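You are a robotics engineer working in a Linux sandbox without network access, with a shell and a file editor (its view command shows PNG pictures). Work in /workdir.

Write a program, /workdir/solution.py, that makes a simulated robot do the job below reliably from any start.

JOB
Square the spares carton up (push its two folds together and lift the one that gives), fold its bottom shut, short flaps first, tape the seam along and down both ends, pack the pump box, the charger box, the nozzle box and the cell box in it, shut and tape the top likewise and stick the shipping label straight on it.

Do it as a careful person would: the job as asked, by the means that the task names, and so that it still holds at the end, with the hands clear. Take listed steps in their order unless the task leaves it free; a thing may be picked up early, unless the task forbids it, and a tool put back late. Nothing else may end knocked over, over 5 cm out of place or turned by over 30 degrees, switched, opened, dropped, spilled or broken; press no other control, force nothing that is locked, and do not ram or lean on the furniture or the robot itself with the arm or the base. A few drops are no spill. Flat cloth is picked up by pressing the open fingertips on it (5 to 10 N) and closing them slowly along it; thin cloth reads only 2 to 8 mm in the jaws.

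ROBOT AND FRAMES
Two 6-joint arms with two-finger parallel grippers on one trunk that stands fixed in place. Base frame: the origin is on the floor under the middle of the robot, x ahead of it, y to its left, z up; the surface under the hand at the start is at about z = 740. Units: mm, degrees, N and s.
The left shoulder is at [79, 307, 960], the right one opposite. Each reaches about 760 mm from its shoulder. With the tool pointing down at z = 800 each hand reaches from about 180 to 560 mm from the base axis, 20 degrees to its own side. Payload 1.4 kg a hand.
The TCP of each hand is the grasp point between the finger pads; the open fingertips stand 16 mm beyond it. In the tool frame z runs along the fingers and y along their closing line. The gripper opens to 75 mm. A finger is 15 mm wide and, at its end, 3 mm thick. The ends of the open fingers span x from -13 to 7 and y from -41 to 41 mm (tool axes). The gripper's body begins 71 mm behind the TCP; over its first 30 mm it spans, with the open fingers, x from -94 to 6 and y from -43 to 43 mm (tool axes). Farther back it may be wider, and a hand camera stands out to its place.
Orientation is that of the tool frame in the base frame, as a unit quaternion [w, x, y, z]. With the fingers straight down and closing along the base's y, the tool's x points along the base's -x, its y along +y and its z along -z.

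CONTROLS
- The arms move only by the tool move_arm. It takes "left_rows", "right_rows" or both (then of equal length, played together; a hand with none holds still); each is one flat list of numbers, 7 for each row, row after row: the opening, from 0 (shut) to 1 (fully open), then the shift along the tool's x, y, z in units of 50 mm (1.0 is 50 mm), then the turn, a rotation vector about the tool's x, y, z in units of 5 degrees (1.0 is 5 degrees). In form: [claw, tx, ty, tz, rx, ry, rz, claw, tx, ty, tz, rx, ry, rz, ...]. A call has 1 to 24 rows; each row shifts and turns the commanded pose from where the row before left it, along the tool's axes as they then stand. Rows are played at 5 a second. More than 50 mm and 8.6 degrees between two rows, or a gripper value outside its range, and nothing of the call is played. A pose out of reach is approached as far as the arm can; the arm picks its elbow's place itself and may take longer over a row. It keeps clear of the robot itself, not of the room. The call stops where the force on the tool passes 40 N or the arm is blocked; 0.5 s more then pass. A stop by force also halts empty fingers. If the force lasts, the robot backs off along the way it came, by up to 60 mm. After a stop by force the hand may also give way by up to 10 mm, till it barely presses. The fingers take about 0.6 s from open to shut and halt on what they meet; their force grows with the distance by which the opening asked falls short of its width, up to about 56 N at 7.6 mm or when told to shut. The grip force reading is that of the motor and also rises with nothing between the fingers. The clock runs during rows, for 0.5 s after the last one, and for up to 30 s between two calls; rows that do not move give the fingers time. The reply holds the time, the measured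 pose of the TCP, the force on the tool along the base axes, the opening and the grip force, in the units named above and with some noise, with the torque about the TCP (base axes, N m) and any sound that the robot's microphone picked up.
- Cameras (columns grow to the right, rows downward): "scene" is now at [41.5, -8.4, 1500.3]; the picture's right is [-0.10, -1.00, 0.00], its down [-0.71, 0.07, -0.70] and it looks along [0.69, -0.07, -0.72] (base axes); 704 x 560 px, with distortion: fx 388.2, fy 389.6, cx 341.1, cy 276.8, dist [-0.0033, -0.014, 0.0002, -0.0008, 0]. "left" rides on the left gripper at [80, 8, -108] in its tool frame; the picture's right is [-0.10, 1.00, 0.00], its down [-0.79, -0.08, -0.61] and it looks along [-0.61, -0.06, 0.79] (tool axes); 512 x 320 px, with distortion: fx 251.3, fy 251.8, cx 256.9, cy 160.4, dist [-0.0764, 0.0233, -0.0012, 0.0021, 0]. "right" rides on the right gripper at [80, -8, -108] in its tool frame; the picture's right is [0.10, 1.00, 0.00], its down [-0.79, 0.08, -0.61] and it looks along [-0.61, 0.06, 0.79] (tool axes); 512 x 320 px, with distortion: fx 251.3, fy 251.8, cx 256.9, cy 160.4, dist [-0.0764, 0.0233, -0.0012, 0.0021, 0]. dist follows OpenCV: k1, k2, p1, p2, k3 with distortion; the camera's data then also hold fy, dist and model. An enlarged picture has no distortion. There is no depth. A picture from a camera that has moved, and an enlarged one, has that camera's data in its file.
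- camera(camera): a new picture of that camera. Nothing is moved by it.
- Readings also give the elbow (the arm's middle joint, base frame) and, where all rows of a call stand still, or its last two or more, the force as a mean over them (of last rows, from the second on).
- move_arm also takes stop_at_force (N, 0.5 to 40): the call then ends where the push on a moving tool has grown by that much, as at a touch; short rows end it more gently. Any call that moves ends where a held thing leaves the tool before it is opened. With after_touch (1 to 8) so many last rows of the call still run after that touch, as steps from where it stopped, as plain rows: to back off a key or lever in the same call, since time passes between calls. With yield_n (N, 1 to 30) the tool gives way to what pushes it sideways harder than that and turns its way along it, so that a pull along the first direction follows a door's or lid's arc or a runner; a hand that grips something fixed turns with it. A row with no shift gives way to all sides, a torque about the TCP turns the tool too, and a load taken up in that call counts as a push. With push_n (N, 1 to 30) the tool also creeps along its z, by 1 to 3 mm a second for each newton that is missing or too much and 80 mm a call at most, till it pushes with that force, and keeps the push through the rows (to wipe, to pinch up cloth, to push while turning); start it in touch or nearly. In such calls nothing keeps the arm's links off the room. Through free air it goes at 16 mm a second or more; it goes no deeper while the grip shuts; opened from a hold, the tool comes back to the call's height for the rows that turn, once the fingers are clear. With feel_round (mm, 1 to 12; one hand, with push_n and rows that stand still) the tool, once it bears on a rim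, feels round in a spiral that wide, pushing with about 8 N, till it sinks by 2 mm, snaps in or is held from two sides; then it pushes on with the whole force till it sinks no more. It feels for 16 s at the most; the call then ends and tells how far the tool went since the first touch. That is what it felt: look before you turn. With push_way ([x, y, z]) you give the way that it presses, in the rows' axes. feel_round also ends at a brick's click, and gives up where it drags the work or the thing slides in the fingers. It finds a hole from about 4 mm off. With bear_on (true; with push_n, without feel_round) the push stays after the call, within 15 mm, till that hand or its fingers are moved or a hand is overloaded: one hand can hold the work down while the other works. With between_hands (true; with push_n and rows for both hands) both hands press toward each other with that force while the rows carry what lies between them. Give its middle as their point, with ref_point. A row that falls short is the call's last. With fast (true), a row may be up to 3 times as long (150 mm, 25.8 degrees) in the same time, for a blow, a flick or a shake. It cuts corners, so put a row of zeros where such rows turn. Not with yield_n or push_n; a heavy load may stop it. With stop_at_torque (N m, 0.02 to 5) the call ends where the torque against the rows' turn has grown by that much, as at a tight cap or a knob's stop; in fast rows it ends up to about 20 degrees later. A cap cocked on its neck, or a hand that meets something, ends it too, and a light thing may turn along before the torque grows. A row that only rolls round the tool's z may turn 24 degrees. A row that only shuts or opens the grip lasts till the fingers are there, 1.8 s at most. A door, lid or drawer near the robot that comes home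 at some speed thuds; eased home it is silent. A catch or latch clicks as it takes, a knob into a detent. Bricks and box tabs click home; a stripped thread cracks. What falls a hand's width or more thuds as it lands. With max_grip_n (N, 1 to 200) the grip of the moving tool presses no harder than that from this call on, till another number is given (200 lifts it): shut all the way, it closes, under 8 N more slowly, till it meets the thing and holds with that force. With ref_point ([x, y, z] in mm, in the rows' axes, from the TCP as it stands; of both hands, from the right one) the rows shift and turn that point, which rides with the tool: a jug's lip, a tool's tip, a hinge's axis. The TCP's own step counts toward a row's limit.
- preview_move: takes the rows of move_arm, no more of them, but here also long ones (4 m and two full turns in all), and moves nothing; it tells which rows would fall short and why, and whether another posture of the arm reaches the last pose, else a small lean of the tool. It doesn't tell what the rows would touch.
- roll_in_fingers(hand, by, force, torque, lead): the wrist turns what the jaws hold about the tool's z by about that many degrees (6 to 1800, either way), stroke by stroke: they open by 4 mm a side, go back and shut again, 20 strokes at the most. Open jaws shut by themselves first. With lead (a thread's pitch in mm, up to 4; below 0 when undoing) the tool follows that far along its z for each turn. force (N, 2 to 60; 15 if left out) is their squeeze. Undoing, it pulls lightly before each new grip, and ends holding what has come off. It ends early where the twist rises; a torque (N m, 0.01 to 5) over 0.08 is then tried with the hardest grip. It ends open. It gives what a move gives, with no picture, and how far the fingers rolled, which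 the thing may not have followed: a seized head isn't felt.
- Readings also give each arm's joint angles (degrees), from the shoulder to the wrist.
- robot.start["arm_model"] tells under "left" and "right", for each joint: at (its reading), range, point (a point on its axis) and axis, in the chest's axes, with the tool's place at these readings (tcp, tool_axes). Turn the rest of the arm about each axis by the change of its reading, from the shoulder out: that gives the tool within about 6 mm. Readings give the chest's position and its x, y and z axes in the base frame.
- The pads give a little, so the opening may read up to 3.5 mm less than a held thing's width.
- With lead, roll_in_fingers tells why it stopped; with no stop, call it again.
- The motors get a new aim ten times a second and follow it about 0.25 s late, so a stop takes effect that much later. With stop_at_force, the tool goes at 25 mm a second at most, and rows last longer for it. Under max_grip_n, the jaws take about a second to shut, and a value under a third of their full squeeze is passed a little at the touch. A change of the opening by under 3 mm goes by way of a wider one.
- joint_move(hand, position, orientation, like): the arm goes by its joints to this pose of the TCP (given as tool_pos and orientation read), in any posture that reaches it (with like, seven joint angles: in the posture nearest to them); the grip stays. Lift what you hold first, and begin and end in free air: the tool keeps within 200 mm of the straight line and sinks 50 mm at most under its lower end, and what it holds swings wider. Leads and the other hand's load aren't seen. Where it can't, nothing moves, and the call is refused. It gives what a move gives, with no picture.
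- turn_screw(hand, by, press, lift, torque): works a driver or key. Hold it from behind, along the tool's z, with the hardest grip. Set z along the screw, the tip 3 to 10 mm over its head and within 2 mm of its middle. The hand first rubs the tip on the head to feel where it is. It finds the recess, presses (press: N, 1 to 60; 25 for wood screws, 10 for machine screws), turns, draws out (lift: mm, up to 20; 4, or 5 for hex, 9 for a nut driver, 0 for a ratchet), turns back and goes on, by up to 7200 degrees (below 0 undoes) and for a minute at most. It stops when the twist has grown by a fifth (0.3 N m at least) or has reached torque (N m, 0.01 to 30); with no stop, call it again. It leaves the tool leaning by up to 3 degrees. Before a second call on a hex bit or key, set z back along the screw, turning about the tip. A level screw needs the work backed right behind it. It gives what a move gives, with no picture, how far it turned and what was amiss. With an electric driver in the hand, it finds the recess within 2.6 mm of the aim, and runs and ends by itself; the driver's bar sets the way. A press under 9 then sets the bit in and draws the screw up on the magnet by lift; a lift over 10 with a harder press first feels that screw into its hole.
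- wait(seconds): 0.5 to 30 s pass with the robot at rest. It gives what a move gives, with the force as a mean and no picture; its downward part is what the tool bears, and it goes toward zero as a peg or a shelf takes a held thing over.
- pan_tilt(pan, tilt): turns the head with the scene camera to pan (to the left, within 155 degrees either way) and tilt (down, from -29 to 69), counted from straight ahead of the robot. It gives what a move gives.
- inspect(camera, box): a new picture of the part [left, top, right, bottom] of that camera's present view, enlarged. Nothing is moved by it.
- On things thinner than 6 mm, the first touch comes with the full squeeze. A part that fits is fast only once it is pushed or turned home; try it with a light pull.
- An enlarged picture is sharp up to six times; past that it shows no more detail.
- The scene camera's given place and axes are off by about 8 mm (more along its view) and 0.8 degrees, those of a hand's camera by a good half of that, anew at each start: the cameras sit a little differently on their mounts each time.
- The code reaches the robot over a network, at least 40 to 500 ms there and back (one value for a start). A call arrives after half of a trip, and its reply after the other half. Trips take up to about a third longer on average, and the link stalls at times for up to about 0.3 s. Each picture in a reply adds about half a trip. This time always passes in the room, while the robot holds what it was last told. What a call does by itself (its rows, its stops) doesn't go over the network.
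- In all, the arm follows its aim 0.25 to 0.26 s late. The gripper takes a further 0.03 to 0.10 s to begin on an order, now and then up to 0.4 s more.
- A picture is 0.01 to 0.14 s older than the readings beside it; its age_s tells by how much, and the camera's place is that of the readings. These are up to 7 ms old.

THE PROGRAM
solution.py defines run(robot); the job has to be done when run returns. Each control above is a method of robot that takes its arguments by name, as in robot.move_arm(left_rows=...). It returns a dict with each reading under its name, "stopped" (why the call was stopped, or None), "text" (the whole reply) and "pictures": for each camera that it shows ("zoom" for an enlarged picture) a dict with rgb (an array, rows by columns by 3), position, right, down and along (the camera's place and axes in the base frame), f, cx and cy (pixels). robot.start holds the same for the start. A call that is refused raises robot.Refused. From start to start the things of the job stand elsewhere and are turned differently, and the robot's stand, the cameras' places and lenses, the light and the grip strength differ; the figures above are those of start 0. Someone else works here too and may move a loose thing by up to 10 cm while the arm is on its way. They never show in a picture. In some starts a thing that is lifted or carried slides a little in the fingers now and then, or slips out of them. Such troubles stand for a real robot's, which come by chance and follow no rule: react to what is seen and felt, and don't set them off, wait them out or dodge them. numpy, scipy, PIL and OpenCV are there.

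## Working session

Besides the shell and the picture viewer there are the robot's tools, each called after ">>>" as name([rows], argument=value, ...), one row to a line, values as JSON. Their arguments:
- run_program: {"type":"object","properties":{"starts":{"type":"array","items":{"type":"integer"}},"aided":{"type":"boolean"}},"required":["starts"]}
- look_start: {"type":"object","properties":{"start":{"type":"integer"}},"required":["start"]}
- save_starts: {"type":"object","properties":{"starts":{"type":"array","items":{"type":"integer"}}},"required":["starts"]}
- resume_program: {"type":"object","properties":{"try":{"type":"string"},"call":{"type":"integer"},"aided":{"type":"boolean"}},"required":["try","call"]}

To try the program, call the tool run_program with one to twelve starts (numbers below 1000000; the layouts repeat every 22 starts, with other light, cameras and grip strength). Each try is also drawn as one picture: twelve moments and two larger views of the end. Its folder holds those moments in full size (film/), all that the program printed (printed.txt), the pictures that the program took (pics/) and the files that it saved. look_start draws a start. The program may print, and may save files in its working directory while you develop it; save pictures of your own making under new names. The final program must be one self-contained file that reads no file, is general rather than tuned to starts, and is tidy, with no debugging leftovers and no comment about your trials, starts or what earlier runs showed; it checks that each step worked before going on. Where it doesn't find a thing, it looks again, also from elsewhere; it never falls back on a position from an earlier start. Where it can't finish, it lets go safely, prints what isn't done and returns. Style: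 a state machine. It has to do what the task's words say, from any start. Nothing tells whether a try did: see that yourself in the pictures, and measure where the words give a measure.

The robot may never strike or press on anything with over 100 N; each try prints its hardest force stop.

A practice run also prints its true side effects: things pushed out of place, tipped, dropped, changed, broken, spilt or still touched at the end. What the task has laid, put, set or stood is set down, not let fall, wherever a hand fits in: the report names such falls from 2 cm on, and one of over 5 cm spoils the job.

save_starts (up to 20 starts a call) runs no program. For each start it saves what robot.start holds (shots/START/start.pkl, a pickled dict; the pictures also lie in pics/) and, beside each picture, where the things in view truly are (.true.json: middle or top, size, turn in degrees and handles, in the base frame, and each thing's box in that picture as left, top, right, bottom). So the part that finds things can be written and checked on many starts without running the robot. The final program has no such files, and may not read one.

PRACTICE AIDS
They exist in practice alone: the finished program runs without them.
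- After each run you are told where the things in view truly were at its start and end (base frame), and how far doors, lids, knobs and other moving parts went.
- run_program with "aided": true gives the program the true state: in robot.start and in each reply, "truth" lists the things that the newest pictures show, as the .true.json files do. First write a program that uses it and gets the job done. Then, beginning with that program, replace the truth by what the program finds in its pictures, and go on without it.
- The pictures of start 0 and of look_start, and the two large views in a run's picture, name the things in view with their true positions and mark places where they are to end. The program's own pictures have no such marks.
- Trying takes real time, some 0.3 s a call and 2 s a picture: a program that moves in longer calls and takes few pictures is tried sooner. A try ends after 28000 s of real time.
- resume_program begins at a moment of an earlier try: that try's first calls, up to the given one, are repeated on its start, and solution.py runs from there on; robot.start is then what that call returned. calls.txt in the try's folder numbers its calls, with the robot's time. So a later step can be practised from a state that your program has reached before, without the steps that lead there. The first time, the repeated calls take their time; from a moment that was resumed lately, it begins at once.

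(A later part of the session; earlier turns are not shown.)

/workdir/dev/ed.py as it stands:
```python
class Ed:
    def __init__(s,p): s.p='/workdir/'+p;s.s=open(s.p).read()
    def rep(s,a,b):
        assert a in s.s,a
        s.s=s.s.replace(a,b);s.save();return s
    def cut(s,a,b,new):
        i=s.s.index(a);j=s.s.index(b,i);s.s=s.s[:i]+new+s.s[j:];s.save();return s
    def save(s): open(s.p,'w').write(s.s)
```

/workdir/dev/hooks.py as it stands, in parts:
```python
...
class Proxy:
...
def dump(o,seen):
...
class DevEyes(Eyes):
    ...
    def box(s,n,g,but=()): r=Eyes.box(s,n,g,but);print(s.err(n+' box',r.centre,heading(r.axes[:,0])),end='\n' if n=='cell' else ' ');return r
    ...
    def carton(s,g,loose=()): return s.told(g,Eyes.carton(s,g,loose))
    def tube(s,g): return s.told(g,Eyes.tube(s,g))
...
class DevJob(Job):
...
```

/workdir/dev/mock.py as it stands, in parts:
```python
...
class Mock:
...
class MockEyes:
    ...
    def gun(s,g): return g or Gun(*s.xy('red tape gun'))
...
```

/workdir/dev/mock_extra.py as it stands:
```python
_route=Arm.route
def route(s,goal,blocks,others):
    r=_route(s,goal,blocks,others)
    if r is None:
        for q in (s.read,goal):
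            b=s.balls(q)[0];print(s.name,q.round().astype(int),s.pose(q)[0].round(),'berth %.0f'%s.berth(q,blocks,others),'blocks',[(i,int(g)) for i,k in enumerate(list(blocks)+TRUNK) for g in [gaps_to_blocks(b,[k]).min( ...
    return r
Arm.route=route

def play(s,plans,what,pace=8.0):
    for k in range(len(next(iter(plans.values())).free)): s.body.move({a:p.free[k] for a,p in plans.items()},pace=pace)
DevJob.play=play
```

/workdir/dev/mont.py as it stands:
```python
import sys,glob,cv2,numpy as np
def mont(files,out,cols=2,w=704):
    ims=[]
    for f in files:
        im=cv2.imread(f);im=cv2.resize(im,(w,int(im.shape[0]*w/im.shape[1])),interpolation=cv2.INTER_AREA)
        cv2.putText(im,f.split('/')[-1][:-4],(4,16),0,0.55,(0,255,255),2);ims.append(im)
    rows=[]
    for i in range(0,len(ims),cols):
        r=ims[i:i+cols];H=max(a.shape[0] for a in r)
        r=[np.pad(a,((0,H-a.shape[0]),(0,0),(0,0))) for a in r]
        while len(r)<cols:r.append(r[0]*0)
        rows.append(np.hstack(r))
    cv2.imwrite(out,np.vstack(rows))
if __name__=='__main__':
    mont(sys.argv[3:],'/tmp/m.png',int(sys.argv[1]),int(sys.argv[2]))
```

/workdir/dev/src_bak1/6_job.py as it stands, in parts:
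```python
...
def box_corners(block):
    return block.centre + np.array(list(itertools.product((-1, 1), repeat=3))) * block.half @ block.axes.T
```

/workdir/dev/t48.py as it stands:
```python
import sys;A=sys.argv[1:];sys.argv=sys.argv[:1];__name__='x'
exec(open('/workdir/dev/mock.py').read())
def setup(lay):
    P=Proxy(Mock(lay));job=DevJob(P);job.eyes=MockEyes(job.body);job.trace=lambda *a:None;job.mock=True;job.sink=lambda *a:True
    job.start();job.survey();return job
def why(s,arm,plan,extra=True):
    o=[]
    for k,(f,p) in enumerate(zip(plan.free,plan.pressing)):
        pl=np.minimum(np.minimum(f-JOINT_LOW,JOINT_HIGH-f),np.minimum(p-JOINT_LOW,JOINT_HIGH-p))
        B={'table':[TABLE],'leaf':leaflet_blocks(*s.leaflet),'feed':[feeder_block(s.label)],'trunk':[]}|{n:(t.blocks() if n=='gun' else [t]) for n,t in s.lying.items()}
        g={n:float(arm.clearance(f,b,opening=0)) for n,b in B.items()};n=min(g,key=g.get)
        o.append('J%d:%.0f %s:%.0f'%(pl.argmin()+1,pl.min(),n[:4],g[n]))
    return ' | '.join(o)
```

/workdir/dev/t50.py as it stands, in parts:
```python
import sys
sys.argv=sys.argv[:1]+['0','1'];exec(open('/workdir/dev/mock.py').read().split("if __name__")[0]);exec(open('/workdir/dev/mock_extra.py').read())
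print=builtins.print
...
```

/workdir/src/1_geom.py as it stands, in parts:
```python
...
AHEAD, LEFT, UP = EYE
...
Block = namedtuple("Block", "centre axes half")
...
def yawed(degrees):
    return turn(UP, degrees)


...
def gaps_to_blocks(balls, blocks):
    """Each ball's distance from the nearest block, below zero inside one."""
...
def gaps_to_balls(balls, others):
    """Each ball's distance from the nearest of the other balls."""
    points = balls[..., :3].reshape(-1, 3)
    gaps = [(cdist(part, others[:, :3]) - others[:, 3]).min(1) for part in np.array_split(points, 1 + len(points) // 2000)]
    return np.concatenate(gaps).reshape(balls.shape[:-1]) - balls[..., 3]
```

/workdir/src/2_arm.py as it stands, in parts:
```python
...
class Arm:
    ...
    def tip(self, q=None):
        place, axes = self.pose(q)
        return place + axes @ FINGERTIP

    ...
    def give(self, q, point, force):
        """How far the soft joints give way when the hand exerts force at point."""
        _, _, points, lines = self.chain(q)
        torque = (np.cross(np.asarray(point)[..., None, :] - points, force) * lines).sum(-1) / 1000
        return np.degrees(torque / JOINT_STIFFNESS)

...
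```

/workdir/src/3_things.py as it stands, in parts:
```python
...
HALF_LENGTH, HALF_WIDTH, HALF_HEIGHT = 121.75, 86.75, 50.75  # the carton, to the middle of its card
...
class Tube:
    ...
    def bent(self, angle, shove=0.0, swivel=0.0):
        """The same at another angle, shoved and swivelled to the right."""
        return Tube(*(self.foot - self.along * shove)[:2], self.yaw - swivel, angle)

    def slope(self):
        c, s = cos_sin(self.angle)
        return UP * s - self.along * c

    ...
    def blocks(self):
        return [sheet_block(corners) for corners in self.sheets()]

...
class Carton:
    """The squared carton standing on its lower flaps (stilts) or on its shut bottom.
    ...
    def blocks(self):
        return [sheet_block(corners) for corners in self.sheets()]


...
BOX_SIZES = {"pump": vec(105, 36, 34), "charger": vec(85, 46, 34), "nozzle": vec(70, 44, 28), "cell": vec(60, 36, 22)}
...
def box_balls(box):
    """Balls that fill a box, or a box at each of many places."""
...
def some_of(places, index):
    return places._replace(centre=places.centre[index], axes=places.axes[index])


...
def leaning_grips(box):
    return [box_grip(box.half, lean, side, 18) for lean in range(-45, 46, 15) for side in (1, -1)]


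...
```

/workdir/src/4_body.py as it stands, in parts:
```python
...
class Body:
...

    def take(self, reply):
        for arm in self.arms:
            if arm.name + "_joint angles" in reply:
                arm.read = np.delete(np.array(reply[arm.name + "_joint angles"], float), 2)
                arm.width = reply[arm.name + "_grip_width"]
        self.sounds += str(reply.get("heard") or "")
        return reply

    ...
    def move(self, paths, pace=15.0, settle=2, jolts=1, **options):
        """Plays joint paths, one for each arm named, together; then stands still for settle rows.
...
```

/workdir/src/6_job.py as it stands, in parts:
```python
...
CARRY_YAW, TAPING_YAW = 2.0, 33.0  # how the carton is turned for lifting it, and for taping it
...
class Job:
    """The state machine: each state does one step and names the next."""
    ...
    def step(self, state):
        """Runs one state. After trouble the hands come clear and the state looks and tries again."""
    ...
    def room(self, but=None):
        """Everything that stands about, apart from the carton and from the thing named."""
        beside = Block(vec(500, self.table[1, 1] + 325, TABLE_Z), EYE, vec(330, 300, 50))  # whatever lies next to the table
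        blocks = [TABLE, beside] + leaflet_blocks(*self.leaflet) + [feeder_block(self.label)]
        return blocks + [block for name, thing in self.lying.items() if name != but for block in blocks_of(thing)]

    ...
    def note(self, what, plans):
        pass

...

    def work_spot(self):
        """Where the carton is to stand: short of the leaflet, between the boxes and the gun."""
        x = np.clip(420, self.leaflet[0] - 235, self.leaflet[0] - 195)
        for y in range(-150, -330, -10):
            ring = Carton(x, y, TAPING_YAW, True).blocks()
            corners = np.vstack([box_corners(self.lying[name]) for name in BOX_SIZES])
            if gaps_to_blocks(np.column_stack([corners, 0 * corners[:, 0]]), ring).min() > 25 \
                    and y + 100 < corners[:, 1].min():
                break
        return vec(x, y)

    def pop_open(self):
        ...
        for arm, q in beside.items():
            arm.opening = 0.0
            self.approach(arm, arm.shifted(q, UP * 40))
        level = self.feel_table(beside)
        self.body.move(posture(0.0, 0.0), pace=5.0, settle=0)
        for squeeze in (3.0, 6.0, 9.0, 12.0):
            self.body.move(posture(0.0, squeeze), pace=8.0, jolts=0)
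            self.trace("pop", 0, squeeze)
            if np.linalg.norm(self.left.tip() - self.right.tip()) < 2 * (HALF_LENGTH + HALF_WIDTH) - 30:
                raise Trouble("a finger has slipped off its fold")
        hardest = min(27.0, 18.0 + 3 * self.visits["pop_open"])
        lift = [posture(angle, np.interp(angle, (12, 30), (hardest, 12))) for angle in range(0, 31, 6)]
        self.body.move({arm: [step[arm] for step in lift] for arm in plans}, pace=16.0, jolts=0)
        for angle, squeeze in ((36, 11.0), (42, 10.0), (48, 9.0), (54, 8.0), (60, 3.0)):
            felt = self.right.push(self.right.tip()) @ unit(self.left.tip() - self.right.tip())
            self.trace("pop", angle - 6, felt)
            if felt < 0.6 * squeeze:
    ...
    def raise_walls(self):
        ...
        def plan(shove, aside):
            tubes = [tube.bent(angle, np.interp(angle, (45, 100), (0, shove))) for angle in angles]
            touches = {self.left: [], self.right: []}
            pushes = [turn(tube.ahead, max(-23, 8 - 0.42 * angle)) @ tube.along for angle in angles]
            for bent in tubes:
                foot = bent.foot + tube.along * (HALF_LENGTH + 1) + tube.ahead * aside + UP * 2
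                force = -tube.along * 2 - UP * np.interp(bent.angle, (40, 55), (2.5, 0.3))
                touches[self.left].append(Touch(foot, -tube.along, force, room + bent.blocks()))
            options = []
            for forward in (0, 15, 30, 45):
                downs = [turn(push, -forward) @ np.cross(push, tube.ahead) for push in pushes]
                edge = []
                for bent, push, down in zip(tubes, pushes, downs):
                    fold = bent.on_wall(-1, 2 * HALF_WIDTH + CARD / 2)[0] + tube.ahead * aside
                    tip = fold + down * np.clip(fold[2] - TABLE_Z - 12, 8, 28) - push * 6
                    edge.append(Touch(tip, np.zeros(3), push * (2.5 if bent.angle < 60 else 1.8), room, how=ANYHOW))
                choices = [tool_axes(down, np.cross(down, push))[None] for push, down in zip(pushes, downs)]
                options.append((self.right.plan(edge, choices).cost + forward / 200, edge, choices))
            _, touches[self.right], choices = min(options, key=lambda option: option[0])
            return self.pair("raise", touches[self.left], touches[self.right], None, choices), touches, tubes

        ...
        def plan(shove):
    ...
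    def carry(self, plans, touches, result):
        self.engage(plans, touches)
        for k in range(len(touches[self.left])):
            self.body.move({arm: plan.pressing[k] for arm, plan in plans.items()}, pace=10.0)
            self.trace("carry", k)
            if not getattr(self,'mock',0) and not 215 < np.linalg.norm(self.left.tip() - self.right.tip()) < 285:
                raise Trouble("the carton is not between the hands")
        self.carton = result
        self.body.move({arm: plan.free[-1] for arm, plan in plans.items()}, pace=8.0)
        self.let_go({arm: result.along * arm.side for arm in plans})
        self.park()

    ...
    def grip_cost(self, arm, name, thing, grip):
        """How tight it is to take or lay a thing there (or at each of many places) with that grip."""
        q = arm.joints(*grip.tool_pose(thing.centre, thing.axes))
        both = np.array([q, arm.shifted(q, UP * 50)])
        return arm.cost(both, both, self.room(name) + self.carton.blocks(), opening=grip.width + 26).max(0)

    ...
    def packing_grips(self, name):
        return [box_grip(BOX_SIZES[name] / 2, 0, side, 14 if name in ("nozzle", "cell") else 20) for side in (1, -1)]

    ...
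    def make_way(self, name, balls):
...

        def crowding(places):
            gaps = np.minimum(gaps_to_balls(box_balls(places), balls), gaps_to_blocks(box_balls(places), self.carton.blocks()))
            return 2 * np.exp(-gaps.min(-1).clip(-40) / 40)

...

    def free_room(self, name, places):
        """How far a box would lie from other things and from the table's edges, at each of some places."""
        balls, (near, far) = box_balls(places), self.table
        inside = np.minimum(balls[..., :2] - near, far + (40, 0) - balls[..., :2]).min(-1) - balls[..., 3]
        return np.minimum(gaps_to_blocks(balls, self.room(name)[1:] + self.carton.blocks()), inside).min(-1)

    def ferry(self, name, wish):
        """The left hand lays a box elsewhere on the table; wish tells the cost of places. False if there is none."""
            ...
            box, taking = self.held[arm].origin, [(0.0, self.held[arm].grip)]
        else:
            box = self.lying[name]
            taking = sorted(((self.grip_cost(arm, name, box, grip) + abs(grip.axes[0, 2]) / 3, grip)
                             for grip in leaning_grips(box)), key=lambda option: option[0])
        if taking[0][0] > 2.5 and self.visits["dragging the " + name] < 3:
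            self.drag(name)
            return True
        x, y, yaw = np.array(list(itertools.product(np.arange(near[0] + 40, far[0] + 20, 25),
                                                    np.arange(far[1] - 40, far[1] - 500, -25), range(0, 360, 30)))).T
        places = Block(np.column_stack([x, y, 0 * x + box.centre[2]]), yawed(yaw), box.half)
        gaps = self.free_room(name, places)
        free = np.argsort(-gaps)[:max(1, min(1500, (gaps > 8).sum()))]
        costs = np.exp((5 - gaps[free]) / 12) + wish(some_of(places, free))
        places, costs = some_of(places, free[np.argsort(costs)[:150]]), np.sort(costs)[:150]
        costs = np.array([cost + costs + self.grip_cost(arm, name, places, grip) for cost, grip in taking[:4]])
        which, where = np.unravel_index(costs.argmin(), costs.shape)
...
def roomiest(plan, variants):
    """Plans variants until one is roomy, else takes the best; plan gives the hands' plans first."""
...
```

```bash
cd /workdir; python3 - <<'E'
import sys;sys.path.insert(0,'dev')
from ed import Ed
e=Ed('src/6_job.py')
e.rep("""                foot = bent.foot + tube.along * (HALF_LENGTH + 1) + tube.ahead * aside + UP * 2
                force = -tube.along * 2 - UP * np.interp(bent.angle, (40, 55), (2.5, 0.3))
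""","""                steep = np.interp(bent.angle, (40, 60), (0, 1))
                foot = bent.foot + tube.along * (HALF_LENGTH + 1) + tube.ahead * aside + UP * 2 + bent.slope() * 9 * steep
                force = -tube.along * 2 - UP * 2.5 * (1 - steep)
""")
E
python3 dev/build.py RECOVER=6; cd dev; cat > t51.py <<'E'
exec(open('/workdir/dev/t48.py').read())
import matplotlib
E
cat > plan2d.py <<'E'
def draw(job,name,pts=(),tag=''):
    im=np.full((620,1000,3),255,np.uint8)
    def px(p): return (int(450-p[1]*.8)-100,int(620-(p[0]-100)*.8))
    def poly(b,col):
        c=box_corners(b)[:,:2];h=cv2.convexHull(np.array([px(p) for p in c],np.int32));cv2.polylines(im,[h],True,col,1)
    for b in job.room()[1:]+job.carton.blocks(): poly(b,(0,0,0))
    for n,t in job.lying.items(): cv2.putText(im,n[:3],px(t.centre),0,.4,(0,0,200))
    n,f=job.table;cv2.rectangle(im,px(n),px(f),(0,160,0))
    for p,col in pts: cv2.circle(im,px(p),2,col,-1)
    cv2.putText(im,tag,(5,15),0,.5,(0,0,0));cv2.imwrite(name,im[:, :760])
E
cat > t51.py <<'E'
exec(open('/workdir/dev/t48.py').read());exec(open('/workdir/dev/plan2d.py').read())
for lay in map(int,A):
    P=Proxy(Mock(lay));job=DevJob(P);job.eyes=MockEyes(job.body);state=job.start;job.sink=lambda *a:True;job.trace=lambda *a:None;job.mock=True;job.note=lambda *a:None
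    globals()['print']=lambda *a,**k:None
    while not (state.__name__=='pack' and (lay!=20 or 'pump' in job.packed)): state=job.step(state)
    pickle.dump(dump(job,set()),open(f'/tmp/job{lay}.pkl','wb'))
    name=next(n for n in BOX_SIZES if n not in job.packed);box=job.lying[name];near,far=job.table
    x,y,yaw=np.array(list(itertools.product(np.arange(near[0]+15,far[0]+60,15),np.arange(far[1]-20,far[1]-600,-15),range(0,360,30)))).T
    places=Block(np.column_stack([x,y,0*x+box.centre[2]]),yawed(yaw),box.half);L=job.lying;job.lying={k:v for k,v in L.items() if k in('gun',name)}
    ok=job.free_room(name,places)>5;places=some_of(places,ok)
    R=np.min([job.grip_cost(job.right,name,places,g) for g in job.packing_grips(name)],0);Lf=np.min([job.grip_cost(job.left,name,places,g) for g in leaning_grips(box)],0)
    job.lying=L
    pts=[(p,(255,150,0)) for p in places.centre[Lf<1.5]]+[(p+3,(0,0,255)) for p in places.centre[R<1.5]]
    draw(job,f'/tmp/p{lay}.png',pts,'%d %s blue=left red=right'%(lay,name))
E
export OMP_NUM_THREADS=1 OPENBLAS_NUM_THREADS=1; python3 t51.py 9 & python3 t51.py 20; wait; python3 mont.py 2 700 /tmp/p9.png /tmp/p20.png; ls /tmp/m.png
```

```text
/tmp/m.pngTraceback (most recent call last):
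  File "solution.py", line 1255, in step
    return state()
  File "solution.py", line 1567, in pop_open
    raise Trouble("a finger has slipped off its fold")
x.Trouble: a finger has slipped off its fold

During handling of the above exception, another exception occurred:

Traceback (most recent call last):
  File "/workdir/dev/t51.py", line 5, in <module>
    while not (state.__name__=='pack' and (lay!=20 or 'pump' in job.packed)): state=job.step(state)
                                                                                    ~~~~~~~~^^^^^^^
  File "solution.py", line 1262, in step
    self.come_clear()
    ~~~~~~~~~~~~~~~^^
  File "solution.py", line 2503, in come_clear
    if s.troubles>RECOVER: raise Halt()
                           ^^^^^^^^^^^^
x.Halt
Traceback (most recent call last):
  File "solution.py", line 1255, in step
    return state()
  File "solution.py", line 1567, in pop_open
    raise Trouble("a finger has slipped off its fold")
x.Trouble: a finger has slipped off its fold

During handling of the above exception, another exception occurred:

Traceback (most recent call last):
  File "/workdir/dev/t51.py", line 5, in <module>
    while not (state.__name__=='pack' and (lay!=20 or 'pump' in job.packed)): state=job.step(state)
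                                                                                    ~~~~~~~~^^^^^^^
  File "solution.py", line 1262, in step
    self.come_clear()
    ~~~~~~~~~~~~~~~^^
  File "solution.py", line 2503, in come_clear
    if s.troubles>RECOVER: raise Halt()
                           ^^^^^^^^^^^^
x.Halt
[ WARN:0@0.013] global loadsave.cpp:275 findDecoder imread_('/tmp/p9.png'): can't open/read file: check file path/integrity
Traceback (most recent call last):
  File "/workdir/dev/mont.py", line 15, in <module>
    mont(sys.argv[3:],'/tmp/m.png',int(sys.argv[1]),int(sys.argv[2]))
    ~~~~^^^^^^^^^^^^^^^^^^^^^^^^^^^^^^^^^^^^^^^^^^^^^^^^^^^^^^^^^^^^^
  File "/workdir/dev/mont.py", line 5, in mont
    im=cv2.imread(f);im=cv2.resize(im,(w,int(im.shape[0]*w/im.shape[1])),interpolation=cv2.INTER_AREA)
                                             ^^^^^^^^
AttributeError: 'NoneType' object has no attribute 'shape'
```

```bash
cd /workdir; python3 - <<'E'
import sys;sys.path.insert(0,'dev')
from ed import Ed
e=Ed('src/6_job.py')
e.rep("if np.linalg.norm(self.left.tip() - self.right.tip()) < 2 * (HALF_LENGTH + HALF_WIDTH) - 30:","if self.body.span() < 2 * (HALF_LENGTH + HALF_WIDTH) - 30:")
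e.rep("if not getattr(self,'mock',0) and not 215 < np.linalg.norm(self.left.tip() - self.right.tip()) < 285:","if not 215 < self.body.span() < 285:")
e=Ed('src/4_body.py')
e.rep("""    def take(self, reply):""","""    def span(self):
        \"\"\"How far the two hands' fingertips are apart.\"\"\"
        return np.linalg.norm(self.left.tip() - self.right.tip())

    def take(self, reply):""")
open('dev/mock_extra.py','a').write("\nBody.span=lambda s:400 if sys._getframe(1).f_code.co_name=='pop_open' else 250\n")
E
python3 dev/build.py RECOVER=6; cd dev; export OMP_NUM_THREADS=1 OPENBLAS_NUM_THREADS=1; python3 t51.py 9 & python3 t51.py 20; wait; python3 mont.py 2 700 /tmp/p9.png /tmp/p20.png; ls /tmp/m.png
```

```text
/tmp/m.pngTraceback (most recent call last):
  File "/workdir/dev/t51.py", line 6, in <module>
    pickle.dump(dump(job,set()),open(f'/tmp/job{lay}.pkl','wb'))
    ~~~~~~~~~~~^^^^^^^^^^^^^^^^^^^^^^^^^^^^^^^^^^^^^^^^^^^^^^^^^
_pickle.PicklingError: Can't pickle <class 'x.W'>: import of module 'x' failed
Traceback (most recent call last):
  File "/workdir/dev/t51.py", line 6, in <module>
    pickle.dump(dump(job,set()),open(f'/tmp/job{lay}.pkl','wb'))
    ~~~~~~~~~~~^^^^^^^^^^^^^^^^^^^^^^^^^^^^^^^^^^^^^^^^^^^^^^^^^
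_pickle.PicklingError: Can't pickle <class 'x.W'>: import of module 'x' failed
[ WARN:0@0.012] global loadsave.cpp:275 findDecoder imread_('/tmp/p9.png'): can't open/read file: check file path/integrity
Traceback (most recent call last):
  File "/workdir/dev/mont.py", line 15, in <module>
    mont(sys.argv[3:],'/tmp/m.png',int(sys.argv[1]),int(sys.argv[2]))
    ~~~~^^^^^^^^^^^^^^^^^^^^^^^^^^^^^^^^^^^^^^^^^^^^^^^^^^^^^^^^^^^^^
  File "/workdir/dev/mont.py", line 5, in mont
    im=cv2.imread(f);im=cv2.resize(im,(w,int(im.shape[0]*w/im.shape[1])),interpolation=cv2.INTER_AREA)
                                             ^^^^^^^^
AttributeError: 'NoneType' object has no attribute 'shape'
```

```bash
cd /workdir/dev; sed -i '/pickle.dump(dump/d' t51.py; export OMP_NUM_THREADS=1 OPENBLAS_NUM_THREADS=1; python3 t51.py 9 & python3 t51.py 20; wait; python3 mont.py 2 700 /tmp/p9.png /tmp/p20.png
```

```text
(no output)
```

View /tmp/m.png

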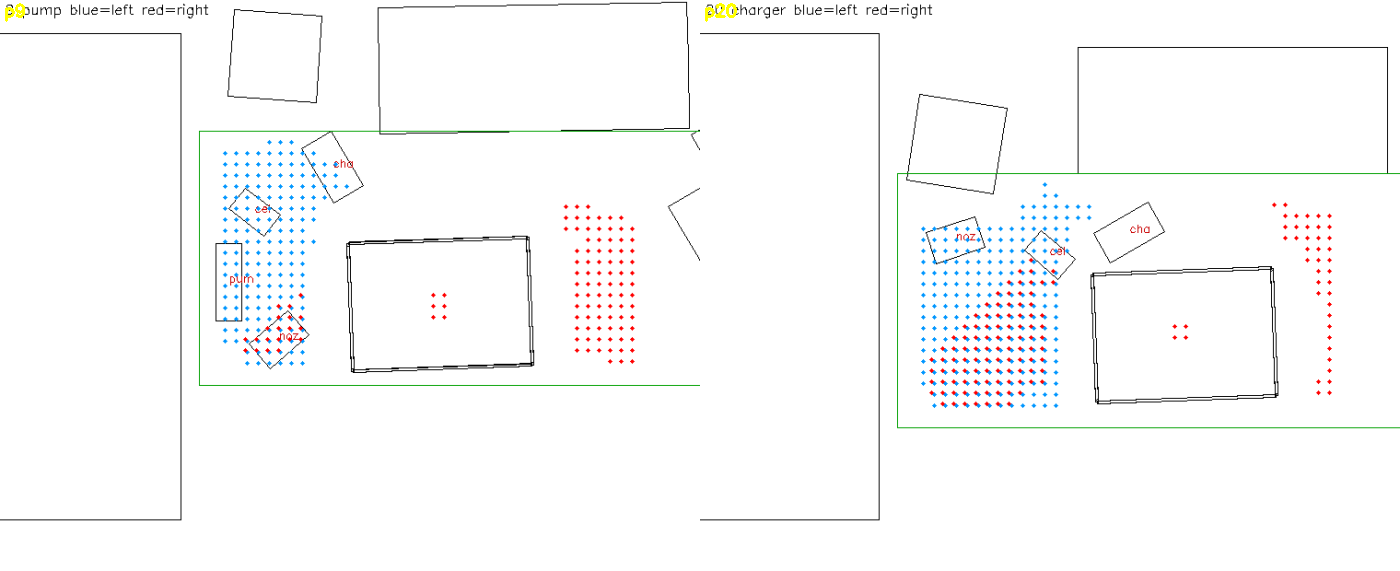

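```bash
cd /workdir; python3 - <<'E'
import sys;sys.path.insert(0,'dev')
from ed import Ed
e=Ed('src/6_job.py')
e.cut("""        def crowding(places):""","""    def free_room""","""        standing = Carton(*(self.work_spot(name) if self.spot is None else self.spot), CARRY_YAW, True)

        def crowding(places):
            gaps = np.minimum(gaps_to_balls(box_balls(places), balls), gaps_to_blocks(box_balls(places), self.carton.blocks()))
            left_of_it = places.centre[:, 1] - standing.centre[1] - HALF_LENGTH
            return 2 * np.exp(-gaps.min(-1).clip(-40) / 40) + np.exp((70 - left_of_it).clip(max=80) / 30)

        self.ferry(name, crowding)

""")
e.rep("""    def work_spot(self):
        \"\"\"Where the carton is to stand: short of the leaflet, between the boxes and the gun.\"\"\"
""","""    def work_spot(self, but=None):
        \"\"\"Where the carton is to stand: short of the leaflet, between the boxes (but one) and the gun.\"\"\"
""")
e.rep("""            corners = np.vstack([box_corners(self.lying[name]) for name in BOX_SIZES])
""","""            corners = np.vstack([box_corners(self.lying[name]) for name in BOX_SIZES if name != but])
""")
e.cut("""        x, y, yaw = np.array(list(itertools.product(np.arange(near[0] + 40""","""        self.note("ferry\"""","""        x, y, yaw = np.array(list(itertools.product(np.arange(near[0] + 35, far[0] + 20, 20),
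                                                    np.arange(far[1] - 35, far[1] - 480, -20), range(0, 360, 30)))).T
        places = Block(np.column_stack([x, y, 0 * x + box.centre[2]]), yawed(yaw), box.half)
        gaps = self.free_room(name, places)
        places, gaps = some_of(places, gaps >= min(8, gaps.max())), gaps[gaps >= min(8, gaps.max())]
        costs = np.exp((5 - gaps) / 12) + wish(places)
        places, costs = some_of(places, np.argsort(costs)[:800]), np.sort(costs)[:800]
        costs = np.array([cost + costs + self.grip_cost(arm, name, places, grip) for cost, grip in taking[:5]])
        which, where = np.unravel_index(costs.argmin(), costs.shape)
        grip, place = taking[which][1], some_of(places, where)
""")
e.rep("""        arm, box = self.left, self.lying[name]
        shifts""","""        box = self.lying[name]
        shifts""")
e.rep("costs = np.min([self.grip_cost(arm, name, goals, grip) for grip in leaning_grips(box)], 0)","costs = np.min([self.grip_cost(self.left, name, goals, grip) for grip in leaning_grips(box)], 0)")
e.rep("""        plans = {arm: arm.plan(touches)}
        self.what = "drag"
""","""        plans, arm = roomiest(lambda arm: ({arm: arm.plan(touches)}, arm), zip(self.body.arms))
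        self.what = "drag"
""")
E
python3 dev/build.py RECOVER=6; cd dev; export OMP_NUM_THREADS=1 OPENBLAS_NUM_THREADS=1; cat >> mock_extra.py <<'E'
_lg=Job.let_go
def let_go(s,away):
    if sys._getframe(1).f_code.co_name=='tape':
        A=s.left;d=s.carton.top[2]+4-A.tip()[2]
        if d>0:
            q=A.read
            for _ in range(3): q=q-A.give(q,A.tip(q),-UP)*(s.carton.top[2]+4-A.tip(q)[2])/-(A.tip(q+A.give(q,A.tip(q),-UP))-A.tip(q))[2]
            s.body.move({A:q})
    _lg(s,away)
DevJob.let_go=let_go
E
timeout 560 python3 mock.py 9 20 6 13 | cut -c1-600
```

```text
20 [ 420. -220.] 1780s 676calls 40cpu pop:0.6/3.0 <stand: charger> drag:0.1 <The job is done.>
9 [ 462. -160.] 1864s 707calls 44cpu pop:2.2/1.8 <pop_open: pump> pop:0.2/1.6 carry:1.6/0.3 ferry:9.6 <pack: nozzle> drag:0.0 ferry:9.6 <pack: nozzle> ferry:1.8 drag:1.6 ferry:1.9 drag:0.1 <The job is done.>
6 [ 439. -150.] 1734s 657calls 43cpu drag:0.1 <The job is done.>
13 [ 420. -160.] 1733s 661calls 47cpu pop:1.1/2.1 drag:0.1 <The job is done.>
```

```bash
cd /workdir; python3 dev/build.py RECOVER=5 VERBOSE=1
```

```text
(no output)
```

>>> run_program(starts=[2,6,10,21], aided=true)

```text
start 2: the program ran to its end; ended at 1084 s after 542 calls; force stops 0; side effects: sp pump on the floor; sp pump was dropped, not set down; picture: runs/077_start2/film.png
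truly, at the start (base frame, mm): spares carton middle [475.0, -200.0, 742.0], turned -90.0 degrees; pump box middle [365.0, 12.0, 757.0], turned -88.0 degrees; spares carton inside top [430.0, -200.0, 828.0], turned -90.0 degrees; charger box middle [526.0, -37.0, 757.0], turned -163.0 degrees; nozzle box middle [481.0, 88.0, 754.0], turned 75.0 degrees; cell box middle [428.0, -34.0, 751.0], turned -80.0 degrees; shipping label middle [715.0, 10.0, 815.0], turned -90.0 degrees; folded teal t-shirt middle [357.0, 346.0, 769.0], turned -89.0 degrees; spares carton front bottom flap middle [381.0, -200.0, 742.0], turned to 0.0 degrees (shut 90.0, open 0.0); spares carton left bottom flap middle [385.0, -165.0, 749.0], turned to 0.0 degrees (shut 90.0, open 0.0); folded teal t-shirt middle [365.0, 337.0, 749.0], turned -91.0 degrees; spares carton back bottom flap middle [381.0, -370.0, 752.0], turned to 0.0 degrees (shut 90.0, open 0.0); spares carton left wall middle [475.0, -165.0, 749.0], turned to 2.0 degrees (shut 90.0, open 0.0); spares carton back wall middle [475.0, -370.0, 752.0], turned to 178.0 degrees (shut 90.0, open 0.0); spares carton left top flap middle [565.0, -165.0, 749.0], turned to 0.0 degrees (shut 90.0, open 0.0); spares carton front top flap middle [569.0, -200.0, 742.0], turned to 0.0 degrees (shut 90.0, open 0.0)
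truly, at the end (base frame, mm): spares carton middle [464.0, -233.0, 742.0], turned -102.0 degrees; pump box middle [345.0, 141.0, 17.0], turned 57.0 degrees; charger box middle [602.0, 100.0, 757.0], turned 179.0 degrees; nozzle box middle [481.0, 88.0, 754.0], turned 75.0 degrees; cell box middle [431.0, -10.0, 751.0], turned -89.0 degrees; shipping label middle [715.0, 10.0, 815.0], turned -90.0 degrees; folded teal t-shirt middle [357.0, 346.0, 769.0], turned -89.0 degrees; spares carton right bottom flap middle [352.0, -326.0, 828.0], turned to 1.1 degrees (shut 90.0, open 0.0); folded teal t-shirt middle [365.0, 337.0, 749.0], turned -91.0 degrees
truly, parts that move: spares carton front bottom flap turns from 90 (shut) to 0 (open) degrees: 0 at the start, 0 to 0.4 on the way, 0.4 at the end; spares carton left bottom flap turns from 90 (shut) to 0 (open) degrees: 0 at the start, 0 to 0.1 on the way, 0.1 at the end; spares carton back bottom flap turns from 90 (shut) to 0 (open) degrees: 0 at the start, -0.7 to 0 on the way, -0.6 at the end; spares carton left wall turns from 90 (shut) to 0 (open) degrees: 2 at the start, 2 to 135 on the way, 94.3 at the end; spares carton back wall turns from 90 (shut) to 0 (open) degrees: 178 at the start, 45 to 178 on the way, 85.7 at the end; spares carton left top flap turns from 90 (shut) to 0 (open) degrees: 0 at the start, 0 to 0 on the way, 0 at the end; spares carton front top flap turns from 90 (shut) to 0 (open) degrees: 0 at the start, 0 to 1.6 on the way, 0.9 at the end; spares carton back top flap turns from 90 (shut) to 0 (open) degrees: 0 at the start, 0 to 0.1 on the way, 0.1 at the end
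21 survey: the pump box is not to be seen
450 pop_open: the charger is in the way
677 raise_walls: the pump is in the way
1084 too many square

start 6: the program ran to its end; ended at 1154 s after 667 calls; force stops 0; side effects: sp carton is still touched; sp carton back bottom is still touched; sp gun is still touched; picture: runs/077_start6/film.png
truly, at the start (base frame, mm): spares carton middle [518.0, -122.0, 742.0], turned -94.0 degrees; pump box middle [439.0, 80.0, 757.0], turned 39.0 degrees; spares carton inside top [474.0, -120.0, 828.0], turned -94.0 degrees; charger box middle [633.0, 194.0, 757.0], turned -26.0 degrees; nozzle box middle [587.0, 93.0, 754.0], turned 65.0 degrees; cell box middle [483.0, 203.0, 751.0], turned 35.0 degrees; shipping label middle [745.0, 181.0, 815.0], turned -97.0 degrees; spares carton left bottom flap middle [431.0, -82.0, 749.0], turned to 0.0 degrees (shut 90.0, open 0.0); spares carton front bottom flap middle [425.0, -116.0, 742.0], turned to 0.0 degrees (shut 90.0, open 0.0); folded teal t-shirt middle [407.0, 446.0, 769.0], turned -89.0 degrees; folded teal t-shirt middle [415.0, 437.0, 749.0], turned -91.0 degrees; spares carton back bottom flap middle [414.0, -286.0, 752.0], turned to 0.0 degrees (shut 90.0, open 0.0); spares carton left wall middle [521.0, -87.0, 749.0], turned to 2.0 degrees (shut 90.0, open 0.0); spares carton back wall middle [508.0, -292.0, 752.0], turned to 178.0 degrees (shut 90.0, open 0.0); spares carton left top flap middle [610.0, -93.0, 749.0], turned to 0.0 degrees (shut 90.0, open 0.0); spares carton front top flap middle [612.0, -128.0, 742.0], turned to 0.0 degrees (shut 90.0, open 0.0)
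truly, at the end (base frame, mm): spares carton middle [238.0, -132.0, 830.0], turned -64.0 degrees; pump box middle [432.0, 93.0, 757.0], turned 25.0 degrees; charger box middle [633.0, 194.0, 757.0], turned -26.0 degrees; nozzle box middle [587.0, 93.0, 754.0], turned 65.0 degrees; cell box middle [483.0, 203.0, 751.0], turned 35.0 degrees; shipping label middle [745.0, 181.0, 815.0], turned -97.0 degrees; spares carton left bottom flap middle [244.0, -18.0, 886.0], turned to 89.8 degrees (shut 90.0, open 0.0); red tape gun middle [519.0, -513.0, 793.0], turned 41.0 degrees; spares carton left wall middle [250.0, 18.0, 834.0], turned to 90.8 degrees (shut 90.0, open 0.0); spares carton back bottom flap middle [306.0, -63.0, 930.0], turned to 90.1 degrees (shut 90.0, open 0.0); spares carton front bottom flap middle [242.0, -109.0, 893.0], turned to 88.2 degrees (shut 90.0, open 0.0); spares carton back wall middle [365.0, -42.0, 907.0], turned to 89.2 degrees (shut 90.0, open 0.0); spares carton left top flap middle [298.0, 16.0, 758.0], turned to 1.1 degrees (shut 90.0, open 0.0); spares carton right bottom flap middle [310.0, -154.0, 929.0], turned to 91.4 degrees (shut 90.0, open 0.0); spares carton back top flap middle [414.0, -43.0, 827.0], turned to 0.9 degrees (shut 90.0, open 0.0); spares carton front top flap middle [288.0, -134.0, 750.0], turned to -0.2 degrees (shut 90.0, open 0.0)
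truly, parts that move: spares carton left bottom flap turns from 90 (shut) to 0 (open) degrees: 0 at the start, 0 to 152.1 on the way, 89.8 at the end; spares carton front bottom flap turns from 90 (shut) to 0 (open) degrees: 0 at the start, -1.5 to 90.3 on the way, 88.2 at the end; spares carton back bottom flap turns from 90 (shut) to 0 (open) degrees: 0 at the start, -1.7 to 90.3 on the way, 90.1 at the end; spares carton left wall turns from 90 (shut) to 0 (open) degrees: 2 at the start, 2 to 135 on the way, 90.8 at the end; spares carton back wall turns from 90 (shut) to 0 (open) degrees: 178 at the start, 45 to 178 on the way, 89.2 at the end; spares carton left top flap turns from 90 (shut) to 0 (open) degrees: 0 at the start, 0 to 2.2 on the way, 1.1 at the end; spares carton front top flap turns from 90 (shut) to 0 (open) degrees: 0 at the start, -2.3 to 0.8 on the way, -0.2 at the end; spares carton back top flap turns from 90 (shut) to 0 (open) degrees: 0 at the start, 0 to 3.9 on the way, 0.9 at the end
927 tape: the pump is no longer where it was
980 tape: the carton is not to be seen
1023 tape: the carton is not to be seen
1066 tape: the carton is not to be seen
1109 tape: the carton is not to be seen
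1152 tape: the carton is not to be seen
1152 HALT

start 10: the program ran to its end; ended at 1747 s after 861 calls; force stops 0; side effects: sp pump is still touched; picture: runs/077_start10/film.png
truly, at the start (base frame, mm): pump box middle [433.0, 227.0, 757.0], turned -172.0 degrees; spares carton inside top [437.0, -133.0, 828.0], turned -89.0 degrees; charger box middle [617.0, 149.0, 757.0], turned 107.0 degrees; nozzle box middle [447.0, 84.0, 754.0], turned -84.0 degrees; cell box middle [374.0, 46.0, 751.0], turned -9.0 degrees; shipping label middle [708.0, 193.0, 815.0], turned -88.0 degrees; folded teal t-shirt middle [357.0, 446.0, 769.0], turned -89.0 degrees; folded teal t-shirt middle [365.0, 437.0, 749.0], turned -91.0 degrees; spares carton left bottom flap middle [391.0, -98.0, 749.0], turned to 0.0 degrees (shut 90.0, open 0.0); spares carton front bottom flap middle [388.0, -134.0, 742.0], turned to 0.0 degrees (shut 90.0, open 0.0); spares carton back bottom flap middle [390.0, -304.0, 752.0], turned to 0.0 degrees (shut 90.0, open 0.0); spares carton left wall middle [481.0, -97.0, 749.0], turned to 2.0 degrees (shut 90.0, open 0.0); spares carton back wall middle [484.0, -302.0, 752.0], turned to 178.0 degrees (shut 90.0, open 0.0); spares carton left top flap middle [571.0, -96.0, 749.0], turned to 0.0 degrees (shut 90.0, open 0.0); spares carton front top flap middle [575.0, -131.0, 742.0], turned to 0.0 degrees (shut 90.0, open 0.0); spares carton back top flap middle [578.0, -301.0, 752.0], turned to 0.0 degrees (shut 90.0, open 0.0)
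truly, at the end (base frame, mm): spares carton middle [505.0, -157.0, 792.0], turned -88.0 degrees; pump box middle [353.0, 138.0, 788.0], turned 119.0 degrees; charger box middle [617.0, 149.0, 757.0], turned 107.0 degrees; nozzle box middle [549.0, 220.0, 754.0], turned 30.0 degrees; cell box middle [374.0, 49.0, 751.0], turned -5.0 degrees; shipping label middle [708.0, 193.0, 815.0], turned -88.0 degrees; spares carton left wall middle [415.0, -35.0, 793.0], turned to 91.5 degrees (shut 90.0, open 0.0); spares carton left top flap middle [415.0, -35.0, 883.0], turned to 0.1 degrees (shut 90.0, open 0.0); spares carton left bottom flap middle [415.0, -79.0, 746.0], turned to 89.7 degrees (shut 90.0, open 0.0); spares carton back wall middle [331.0, -157.0, 793.0], turned to 88.5 degrees (shut 90.0, open 0.0); folded teal t-shirt middle [365.0, 437.0, 749.0], turned -91.0 degrees; folded teal t-shirt middle [357.0, 446.0, 769.0], turned -89.0 degrees; spares carton back top flap middle [332.0, -157.0, 887.0], turned to 0.6 degrees (shut 90.0, open 0.0); spares carton front bottom flap middle [462.0, -158.0, 742.0], turned to 90.0 degrees (shut 90.0, open 0.0); spares carton front top flap middle [505.0, -157.0, 886.0], turned to 0.5 degrees (shut 90.0, open 0.0); spares carton right bottom flap middle [421.0, -236.0, 746.0], turned to 89.7 degrees (shut 90.0, open 0.0)
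truly, parts that move: spares carton left bottom flap turns from 90 (shut) to 0 (open) degrees: 0 at the start, 0 to 153.6 on the way, 89.7 at the end; spares carton front bottom flap turns from 90 (shut) to 0 (open) degrees: 0 at the start, -0.3 to 90.3 on the way, 90 at the end; spares carton back bottom flap turns from 90 (shut) to 0 (open) degrees: 0 at the start, 0 to 90.3 on the way, 89.8 at the end; spares carton left wall turns from 90 (shut) to 0 (open) degrees: 2 at the start, 2 to 135 on the way, 91.5 at the end; spares carton back wall turns from 90 (shut) to 0 (open) degrees: 178 at the start, 45 to 178 on the way, 88.5 at the end; spares carton left top flap turns from 90 (shut) to 0 (open) degrees: 0 at the start, 0 to 0.2 on the way, 0.1 at the end; spares carton front top flap turns from 90 (shut) to 0 (open) degrees: 0 at the start, -0.3 to 1.2 on the way, 0.5 at the end; spares carton back top flap turns from 90 (shut) to 0 (open) degrees: 0 at the start, -2.4 to 2.4 on the way, 0.6 at the end
318 pop_open: the gun is in the way
485 pop_open: the nozzle is in the way
578 raise_walls: the gun is in the way
1195 the seam is not taped all along
1625 pack: something is in the way inside the carton
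1650 pack: the carton is not to be seen
1673 pack: the carton is not to be seen
1696 pack: the carton is not to be seen
1719 pack: the carton is not to be seen
1743 pack: the carton is not to be seen
1743 HALT

start 21: the program ran to its end; ended at 26 s after 25 calls; force stops 0; side effects: none; picture: runs/077_start21/film.png
truly, at the start (base frame, mm): spares carton middle [525.0, -100.0, 742.0], turned -90.0 degrees; pump box middle [388.0, 175.0, 757.0], turned -94.0 degrees; spares carton inside top [480.0, -100.0, 828.0], turned -90.0 degrees; charger box middle [671.0, 106.0, 757.0], turned -120.0 degrees; nozzle box middle [568.0, 151.0, 754.0], turned 22.0 degrees; cell box middle [504.0, 62.0, 751.0], turned 119.0 degrees; shipping label middle [765.0, 110.0, 815.0], turned -90.0 degrees; spares carton front bottom flap middle [431.0, -100.0, 742.0], turned to 0.0 degrees (shut 90.0, open 0.0); spares carton left bottom flap middle [435.0, -65.0, 749.0], turned to 0.0 degrees (shut 90.0, open 0.0); spares carton back bottom flap middle [431.0, -270.0, 752.0], turned to 0.0 degrees (shut 90.0, open 0.0); folded teal t-shirt middle [407.0, 446.0, 769.0], turned -89.0 degrees; folded teal t-shirt middle [415.0, 437.0, 749.0], turned -91.0 degrees; spares carton left wall middle [525.0, -65.0, 749.0], turned to 2.0 degrees (shut 90.0, open 0.0); spares carton back wall middle [525.0, -270.0, 752.0], turned to 178.0 degrees (shut 90.0, open 0.0); spares carton left top flap middle [615.0, -65.0, 749.0], turned to 0.0 degrees (shut 90.0, open 0.0); spares carton front top flap middle [619.0, -100.0, 742.0], turned to 0.0 degrees (shut 90.0, open 0.0)
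truly, at the end (base frame, mm): spares carton middle [525.0, -100.0, 742.0], turned -90.0 degrees; pump box middle [388.0, 175.0, 757.0], turned -94.0 degrees; spares carton inside top [480.0, -100.0, 828.0], turned -90.0 degrees; charger box middle [671.0, 106.0, 757.0], turned -120.0 degrees; nozzle box middle [568.0, 151.0, 754.0], turned 22.0 degrees; cell box middle [504.0, 62.0, 751.0], turned 119.0 degrees; shipping label middle [765.0, 110.0, 815.0], turned -90.0 degrees; folded teal t-shirt middle [407.0, 446.0, 769.0], turned -89.0 degrees; folded teal t-shirt middle [415.0, 437.0, 749.0], turned -91.0 degrees
truly, parts that move: spares carton front bottom flap turns from 90 (shut) to 0 (open) degrees: 0 at the start, 0 to 0 on the way, 0 at the end; spares carton left bottom flap turns from 90 (shut) to 0 (open) degrees: 0 at the start, 0 to 0 on the way, 0 at the end; spares carton back bottom flap turns from 90 (shut) to 0 (open) degrees: 0 at the start, 0 to 0 on the way, 0 at the end; spares carton left wall turns from 90 (shut) to 0 (open) degrees: 2 at the start, 2 to 2 on the way, 2 at the end; spares carton back wall turns from 90 (shut) to 0 (open) degrees: 178 at the start, 178 to 178 on the way, 178 at the end; spares carton left top flap turns from 90 (shut) to 0 (open) degrees: 0 at the start, 0 to 0 on the way, 0 at the end; spares carton front top flap turns from 90 (shut) to 0 (open) degrees: 0 at the start, 0 to 0 on the way, 0 at the end
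9 survey: the leaflet is not to be seen
9 survey: the leaflet is not to be seen
9 survey: the leaflet is not to be seen
9 survey: the leaflet is not to be seen
9 survey: the leaflet is not to be seen
9 survey: the leaflet is not to be seen
9 HALT
```

```bash
cd /workdir; grep -v "^    \(pop\|square\) " runs/077_start2/log.txt | cut -c1-150 | tail -n +12 | head -64; ls runs/077_start21/pics | head -5; ls -la --time-style=full-iso runs/077_start*/log.txt | cut -c30-
```

```text
== calibrate_on_table 195
TTTT0.7TT cal 29 [-0.3 -5.5 -1.3 -0.7 -0.9  0. ] [ 3.7  0.  -3.6] [ 0. -0.] [-0.6 -0.1  0.2  1.  -1.6 -2.9] [-11.9   0.3  -1.7] [-0.2 -0.5] [-0.   0.5
== survey 450
  table [ 640.4 -283.8    0.2] [-135.7 -739.1  637.7  173.9] shi(-4 -0 -0)   see tube [ 474.3 -200.2] yaw 0.2 ang 0.4 err [-1  0  0 -2]
red[544 -602 12] pum(-2 -0 0) cha(-3 -0 -0) noz(-3 -0 -0) cel(-2 -0 0)
== square 450
  see tube [ 474.4 -200.2] yaw 0.4 ang 0.0 err [-1  0  0 -2]
== pop_open 450
  plan pop l 14.14 (-29,40)-(-29,40) r 2.58 (32,45)-(32,45)
pop_open: the charger is in the way
  plan ferry l 0.90 (16,59)-(0,59)
    grip charger 44.6 tcp [514.6 -35.8 762.5] box-in-tool [-7.5 -0.3  8.4] dyaw -0.5 tilt 0 F [-0.  -0.   0.3] 
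    load charger tcp [592.6 101.1 792.4] box-in-tool [-8.2 -1.1  6.5] dyaw -1.2 tilt 0 F [-0.7  0.1  0.3] 
== pop_open 495
  plan pop l 0.20 (-67,54)-(-67,54) r 2.58 (32,45)-(32,45)
    table 2.3 2.3 l[ 0.8 -1.5 -4. ] r[ 1.3  0.4 -3.8] [475.0, -200.0, 742.0] y-90 t0 
== square 554
  see tube [ 474.9 -196.6] yaw 0.7 ang 17.1 err [-2  3  0  1]
== raise_walls 554
  plan raise l 0.80 (-82,53)-(-83,32) r 0.06 (90,87)-(-89,66)
    raise 0 l[ 0.3 -2.7 -3. ] r[-0.5  0.7  0.6] [476.0, -194.0, 742.0] y-89 t0 lw=16.6
    raise 1 l[ 0.3 -2.7 -3. ] r[-0.5  0.6  1.6] [476.0, -192.0, 742.0] y-90 t0 lw=26.2
    raise 2 l[ 0.3 -2.7 -3. ] r[-0.3  1.1  1. ] [476.0, -192.0, 744.0] y-90 t1 lw=35.6
    raise 3 l[ 0.1 -3.1 -1.8] r[-0.6  1.4  1.5] [476.0, -193.0, 745.0] y-89 t2 lw=46.2
    raise 4 l[-0.2 -2.5  0.5] r[-0.4  1.9  1.5] [474.0, -201.0, 746.0] y-89 t2 lw=57.6
    raise 5 l[-0.1 -2.8  0.4] r[-0.2  1.9  1.1] [474.0, -205.0, 745.0] y-89 t1 lw=70
    raise 6 l[ 0.5 -3.5 -0. ] r[-0.3  1.6  0.9] [475.0, -210.0, 744.0] y-88 t1 lw=84
    raise 7 l[-0.4 -1.9  1.2] r[-0.1  1.4  0.3] [475.0, -220.0, 745.0] y-89 t1 lw=97.8
    raise 8 l[-0.1 -1.1  1.2] r[-0.   1.1 -0.7] [475.0, -221.0, 746.0] y-89 t1 lw=110.6
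== square 614
  see tube [ 472.1 -220.5] yaw 1.0 ang 55.6 err [-3  0  0  3]
  plan square l 0.58 (-80,24)-(-88,7) r 0.15 (56,16)-(68,29)
== square 677
  see tube [ 471.7 -167.4] yaw -1.5 ang 45.9 err [-2  2 -1  3]
== raise_walls 677
  plan raise l 0.80 (-78,53)-(-64,27) r 0.00 (-33,72)-(-57,62)
raise_walls: the pump is in the way
  plan ferry l 1.06 (-87,59)-(-150,59)
    grip pump 34.9 tcp [363.6  18.3 767.1] box-in-tool [ 1.3  1.2 10.9] dyaw 0.3 tilt 0 F [-0.  -0.4 -0.6] 
    load pump tcp [247.3  82.6 792.6] box-in-tool [2.8 1.7 9.5] dyaw -0.5 tilt 2 F [ 0.1 -0.4 -0.7] 
== raise_walls 712
  plan raise l 0.65 (-58,48)-(-66,27) r 0.06 (-91,80)-(-91,66)
    raise 0 l[ 0.3 -2.6 -2.9] r[-0.4  1.  -0.1] [474.0, -165.0, 742.0] y-91 t0 lw=42.5
    raise 1 l[ 0.8 -3.4 -2.2] r[-0.4  0.7  0.9] [473.0, -165.0, 742.0] y-91 t0 lw=49.6
    raise 2 l[ 0.1 -3.7 -0.3] r[-0.4  1.   0.5] [474.0, -171.0, 743.0] y-91 t1 lw=59.1
    raise 3 l[-0.1 -2.8  0.2] r[-0.2  0.8  0.6] [475.0, -176.0, 744.0] y-92 t1 lw=67.9
    raise 4 l[-0.1 -2.3  0.6] r[-0.1  0.8  0.2] [474.0, -180.0, 744.0] y-91 t1 lw=76.9
    raise 5 l[ 0.1 -2.1  0.6] r[-0.1  0.7  0. ] [474.0, -185.0, 744.0] y-91 t1 lw=85.8
    raise 6 l[ 0.2 -1.6  1.1] r[ 0.   0.7 -0.5] [473.0, -189.0, 744.0] y-91 t1 lw=94.8
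    raise 7 l[ 0.3 -1.6  1.1] r[-0.   0.7 -0.6] [473.0, -193.0, 746.0] y-90 t2 lw=105.1
    raise 8 l[-0.1 -0.9  1.2] r[ 0.1  0.7 -0.8] [473.0, -193.0, 747.0] y-90 t2 lw=113.9
== square 768
  missing ['cell']
cel(-3 -1 -0)
  see tube [ 471.5 -195.1] yaw -0.8 ang 59.5 err [-2  0  0  3]
  plan square l 0.51 (-80,24)-(-88,7) r 0.08 (59,21)-(74,32)
== square 833
  see tube [ 474.7 -228.8] yaw -1.7 ang 59.3 err [-2  0  0  2]
  plan square l 0.86 (-79,24)-(-88,14) r 0.14 (47,21)-(62,38)
== square 895
  see tube [ 474.4 -168.9] yaw -2.6 ang 59.1 err [-3  0  0  2]
  plan square l 0.51 (-91,21)-(-87,7) r 0.08 (60,21)-(61,38)
== square 958
  see tube [ 467.6 -200.8] yaw -4.2 ang 59.2 err [-2  0  0  2]
000_left.json
000_left.png
000_right.json
000_right.png
000_scene.json
3 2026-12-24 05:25:22.721203845 +0000 runs/077_start10/log.txt
2 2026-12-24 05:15:00.085231807 +0000 runs/077_start2/log.txt
6 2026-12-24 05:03:33.677262633 +0000 runs/077_start21/log.txt
9 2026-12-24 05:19:40.993219192 +0000 runs/077_start6/log.txt
```

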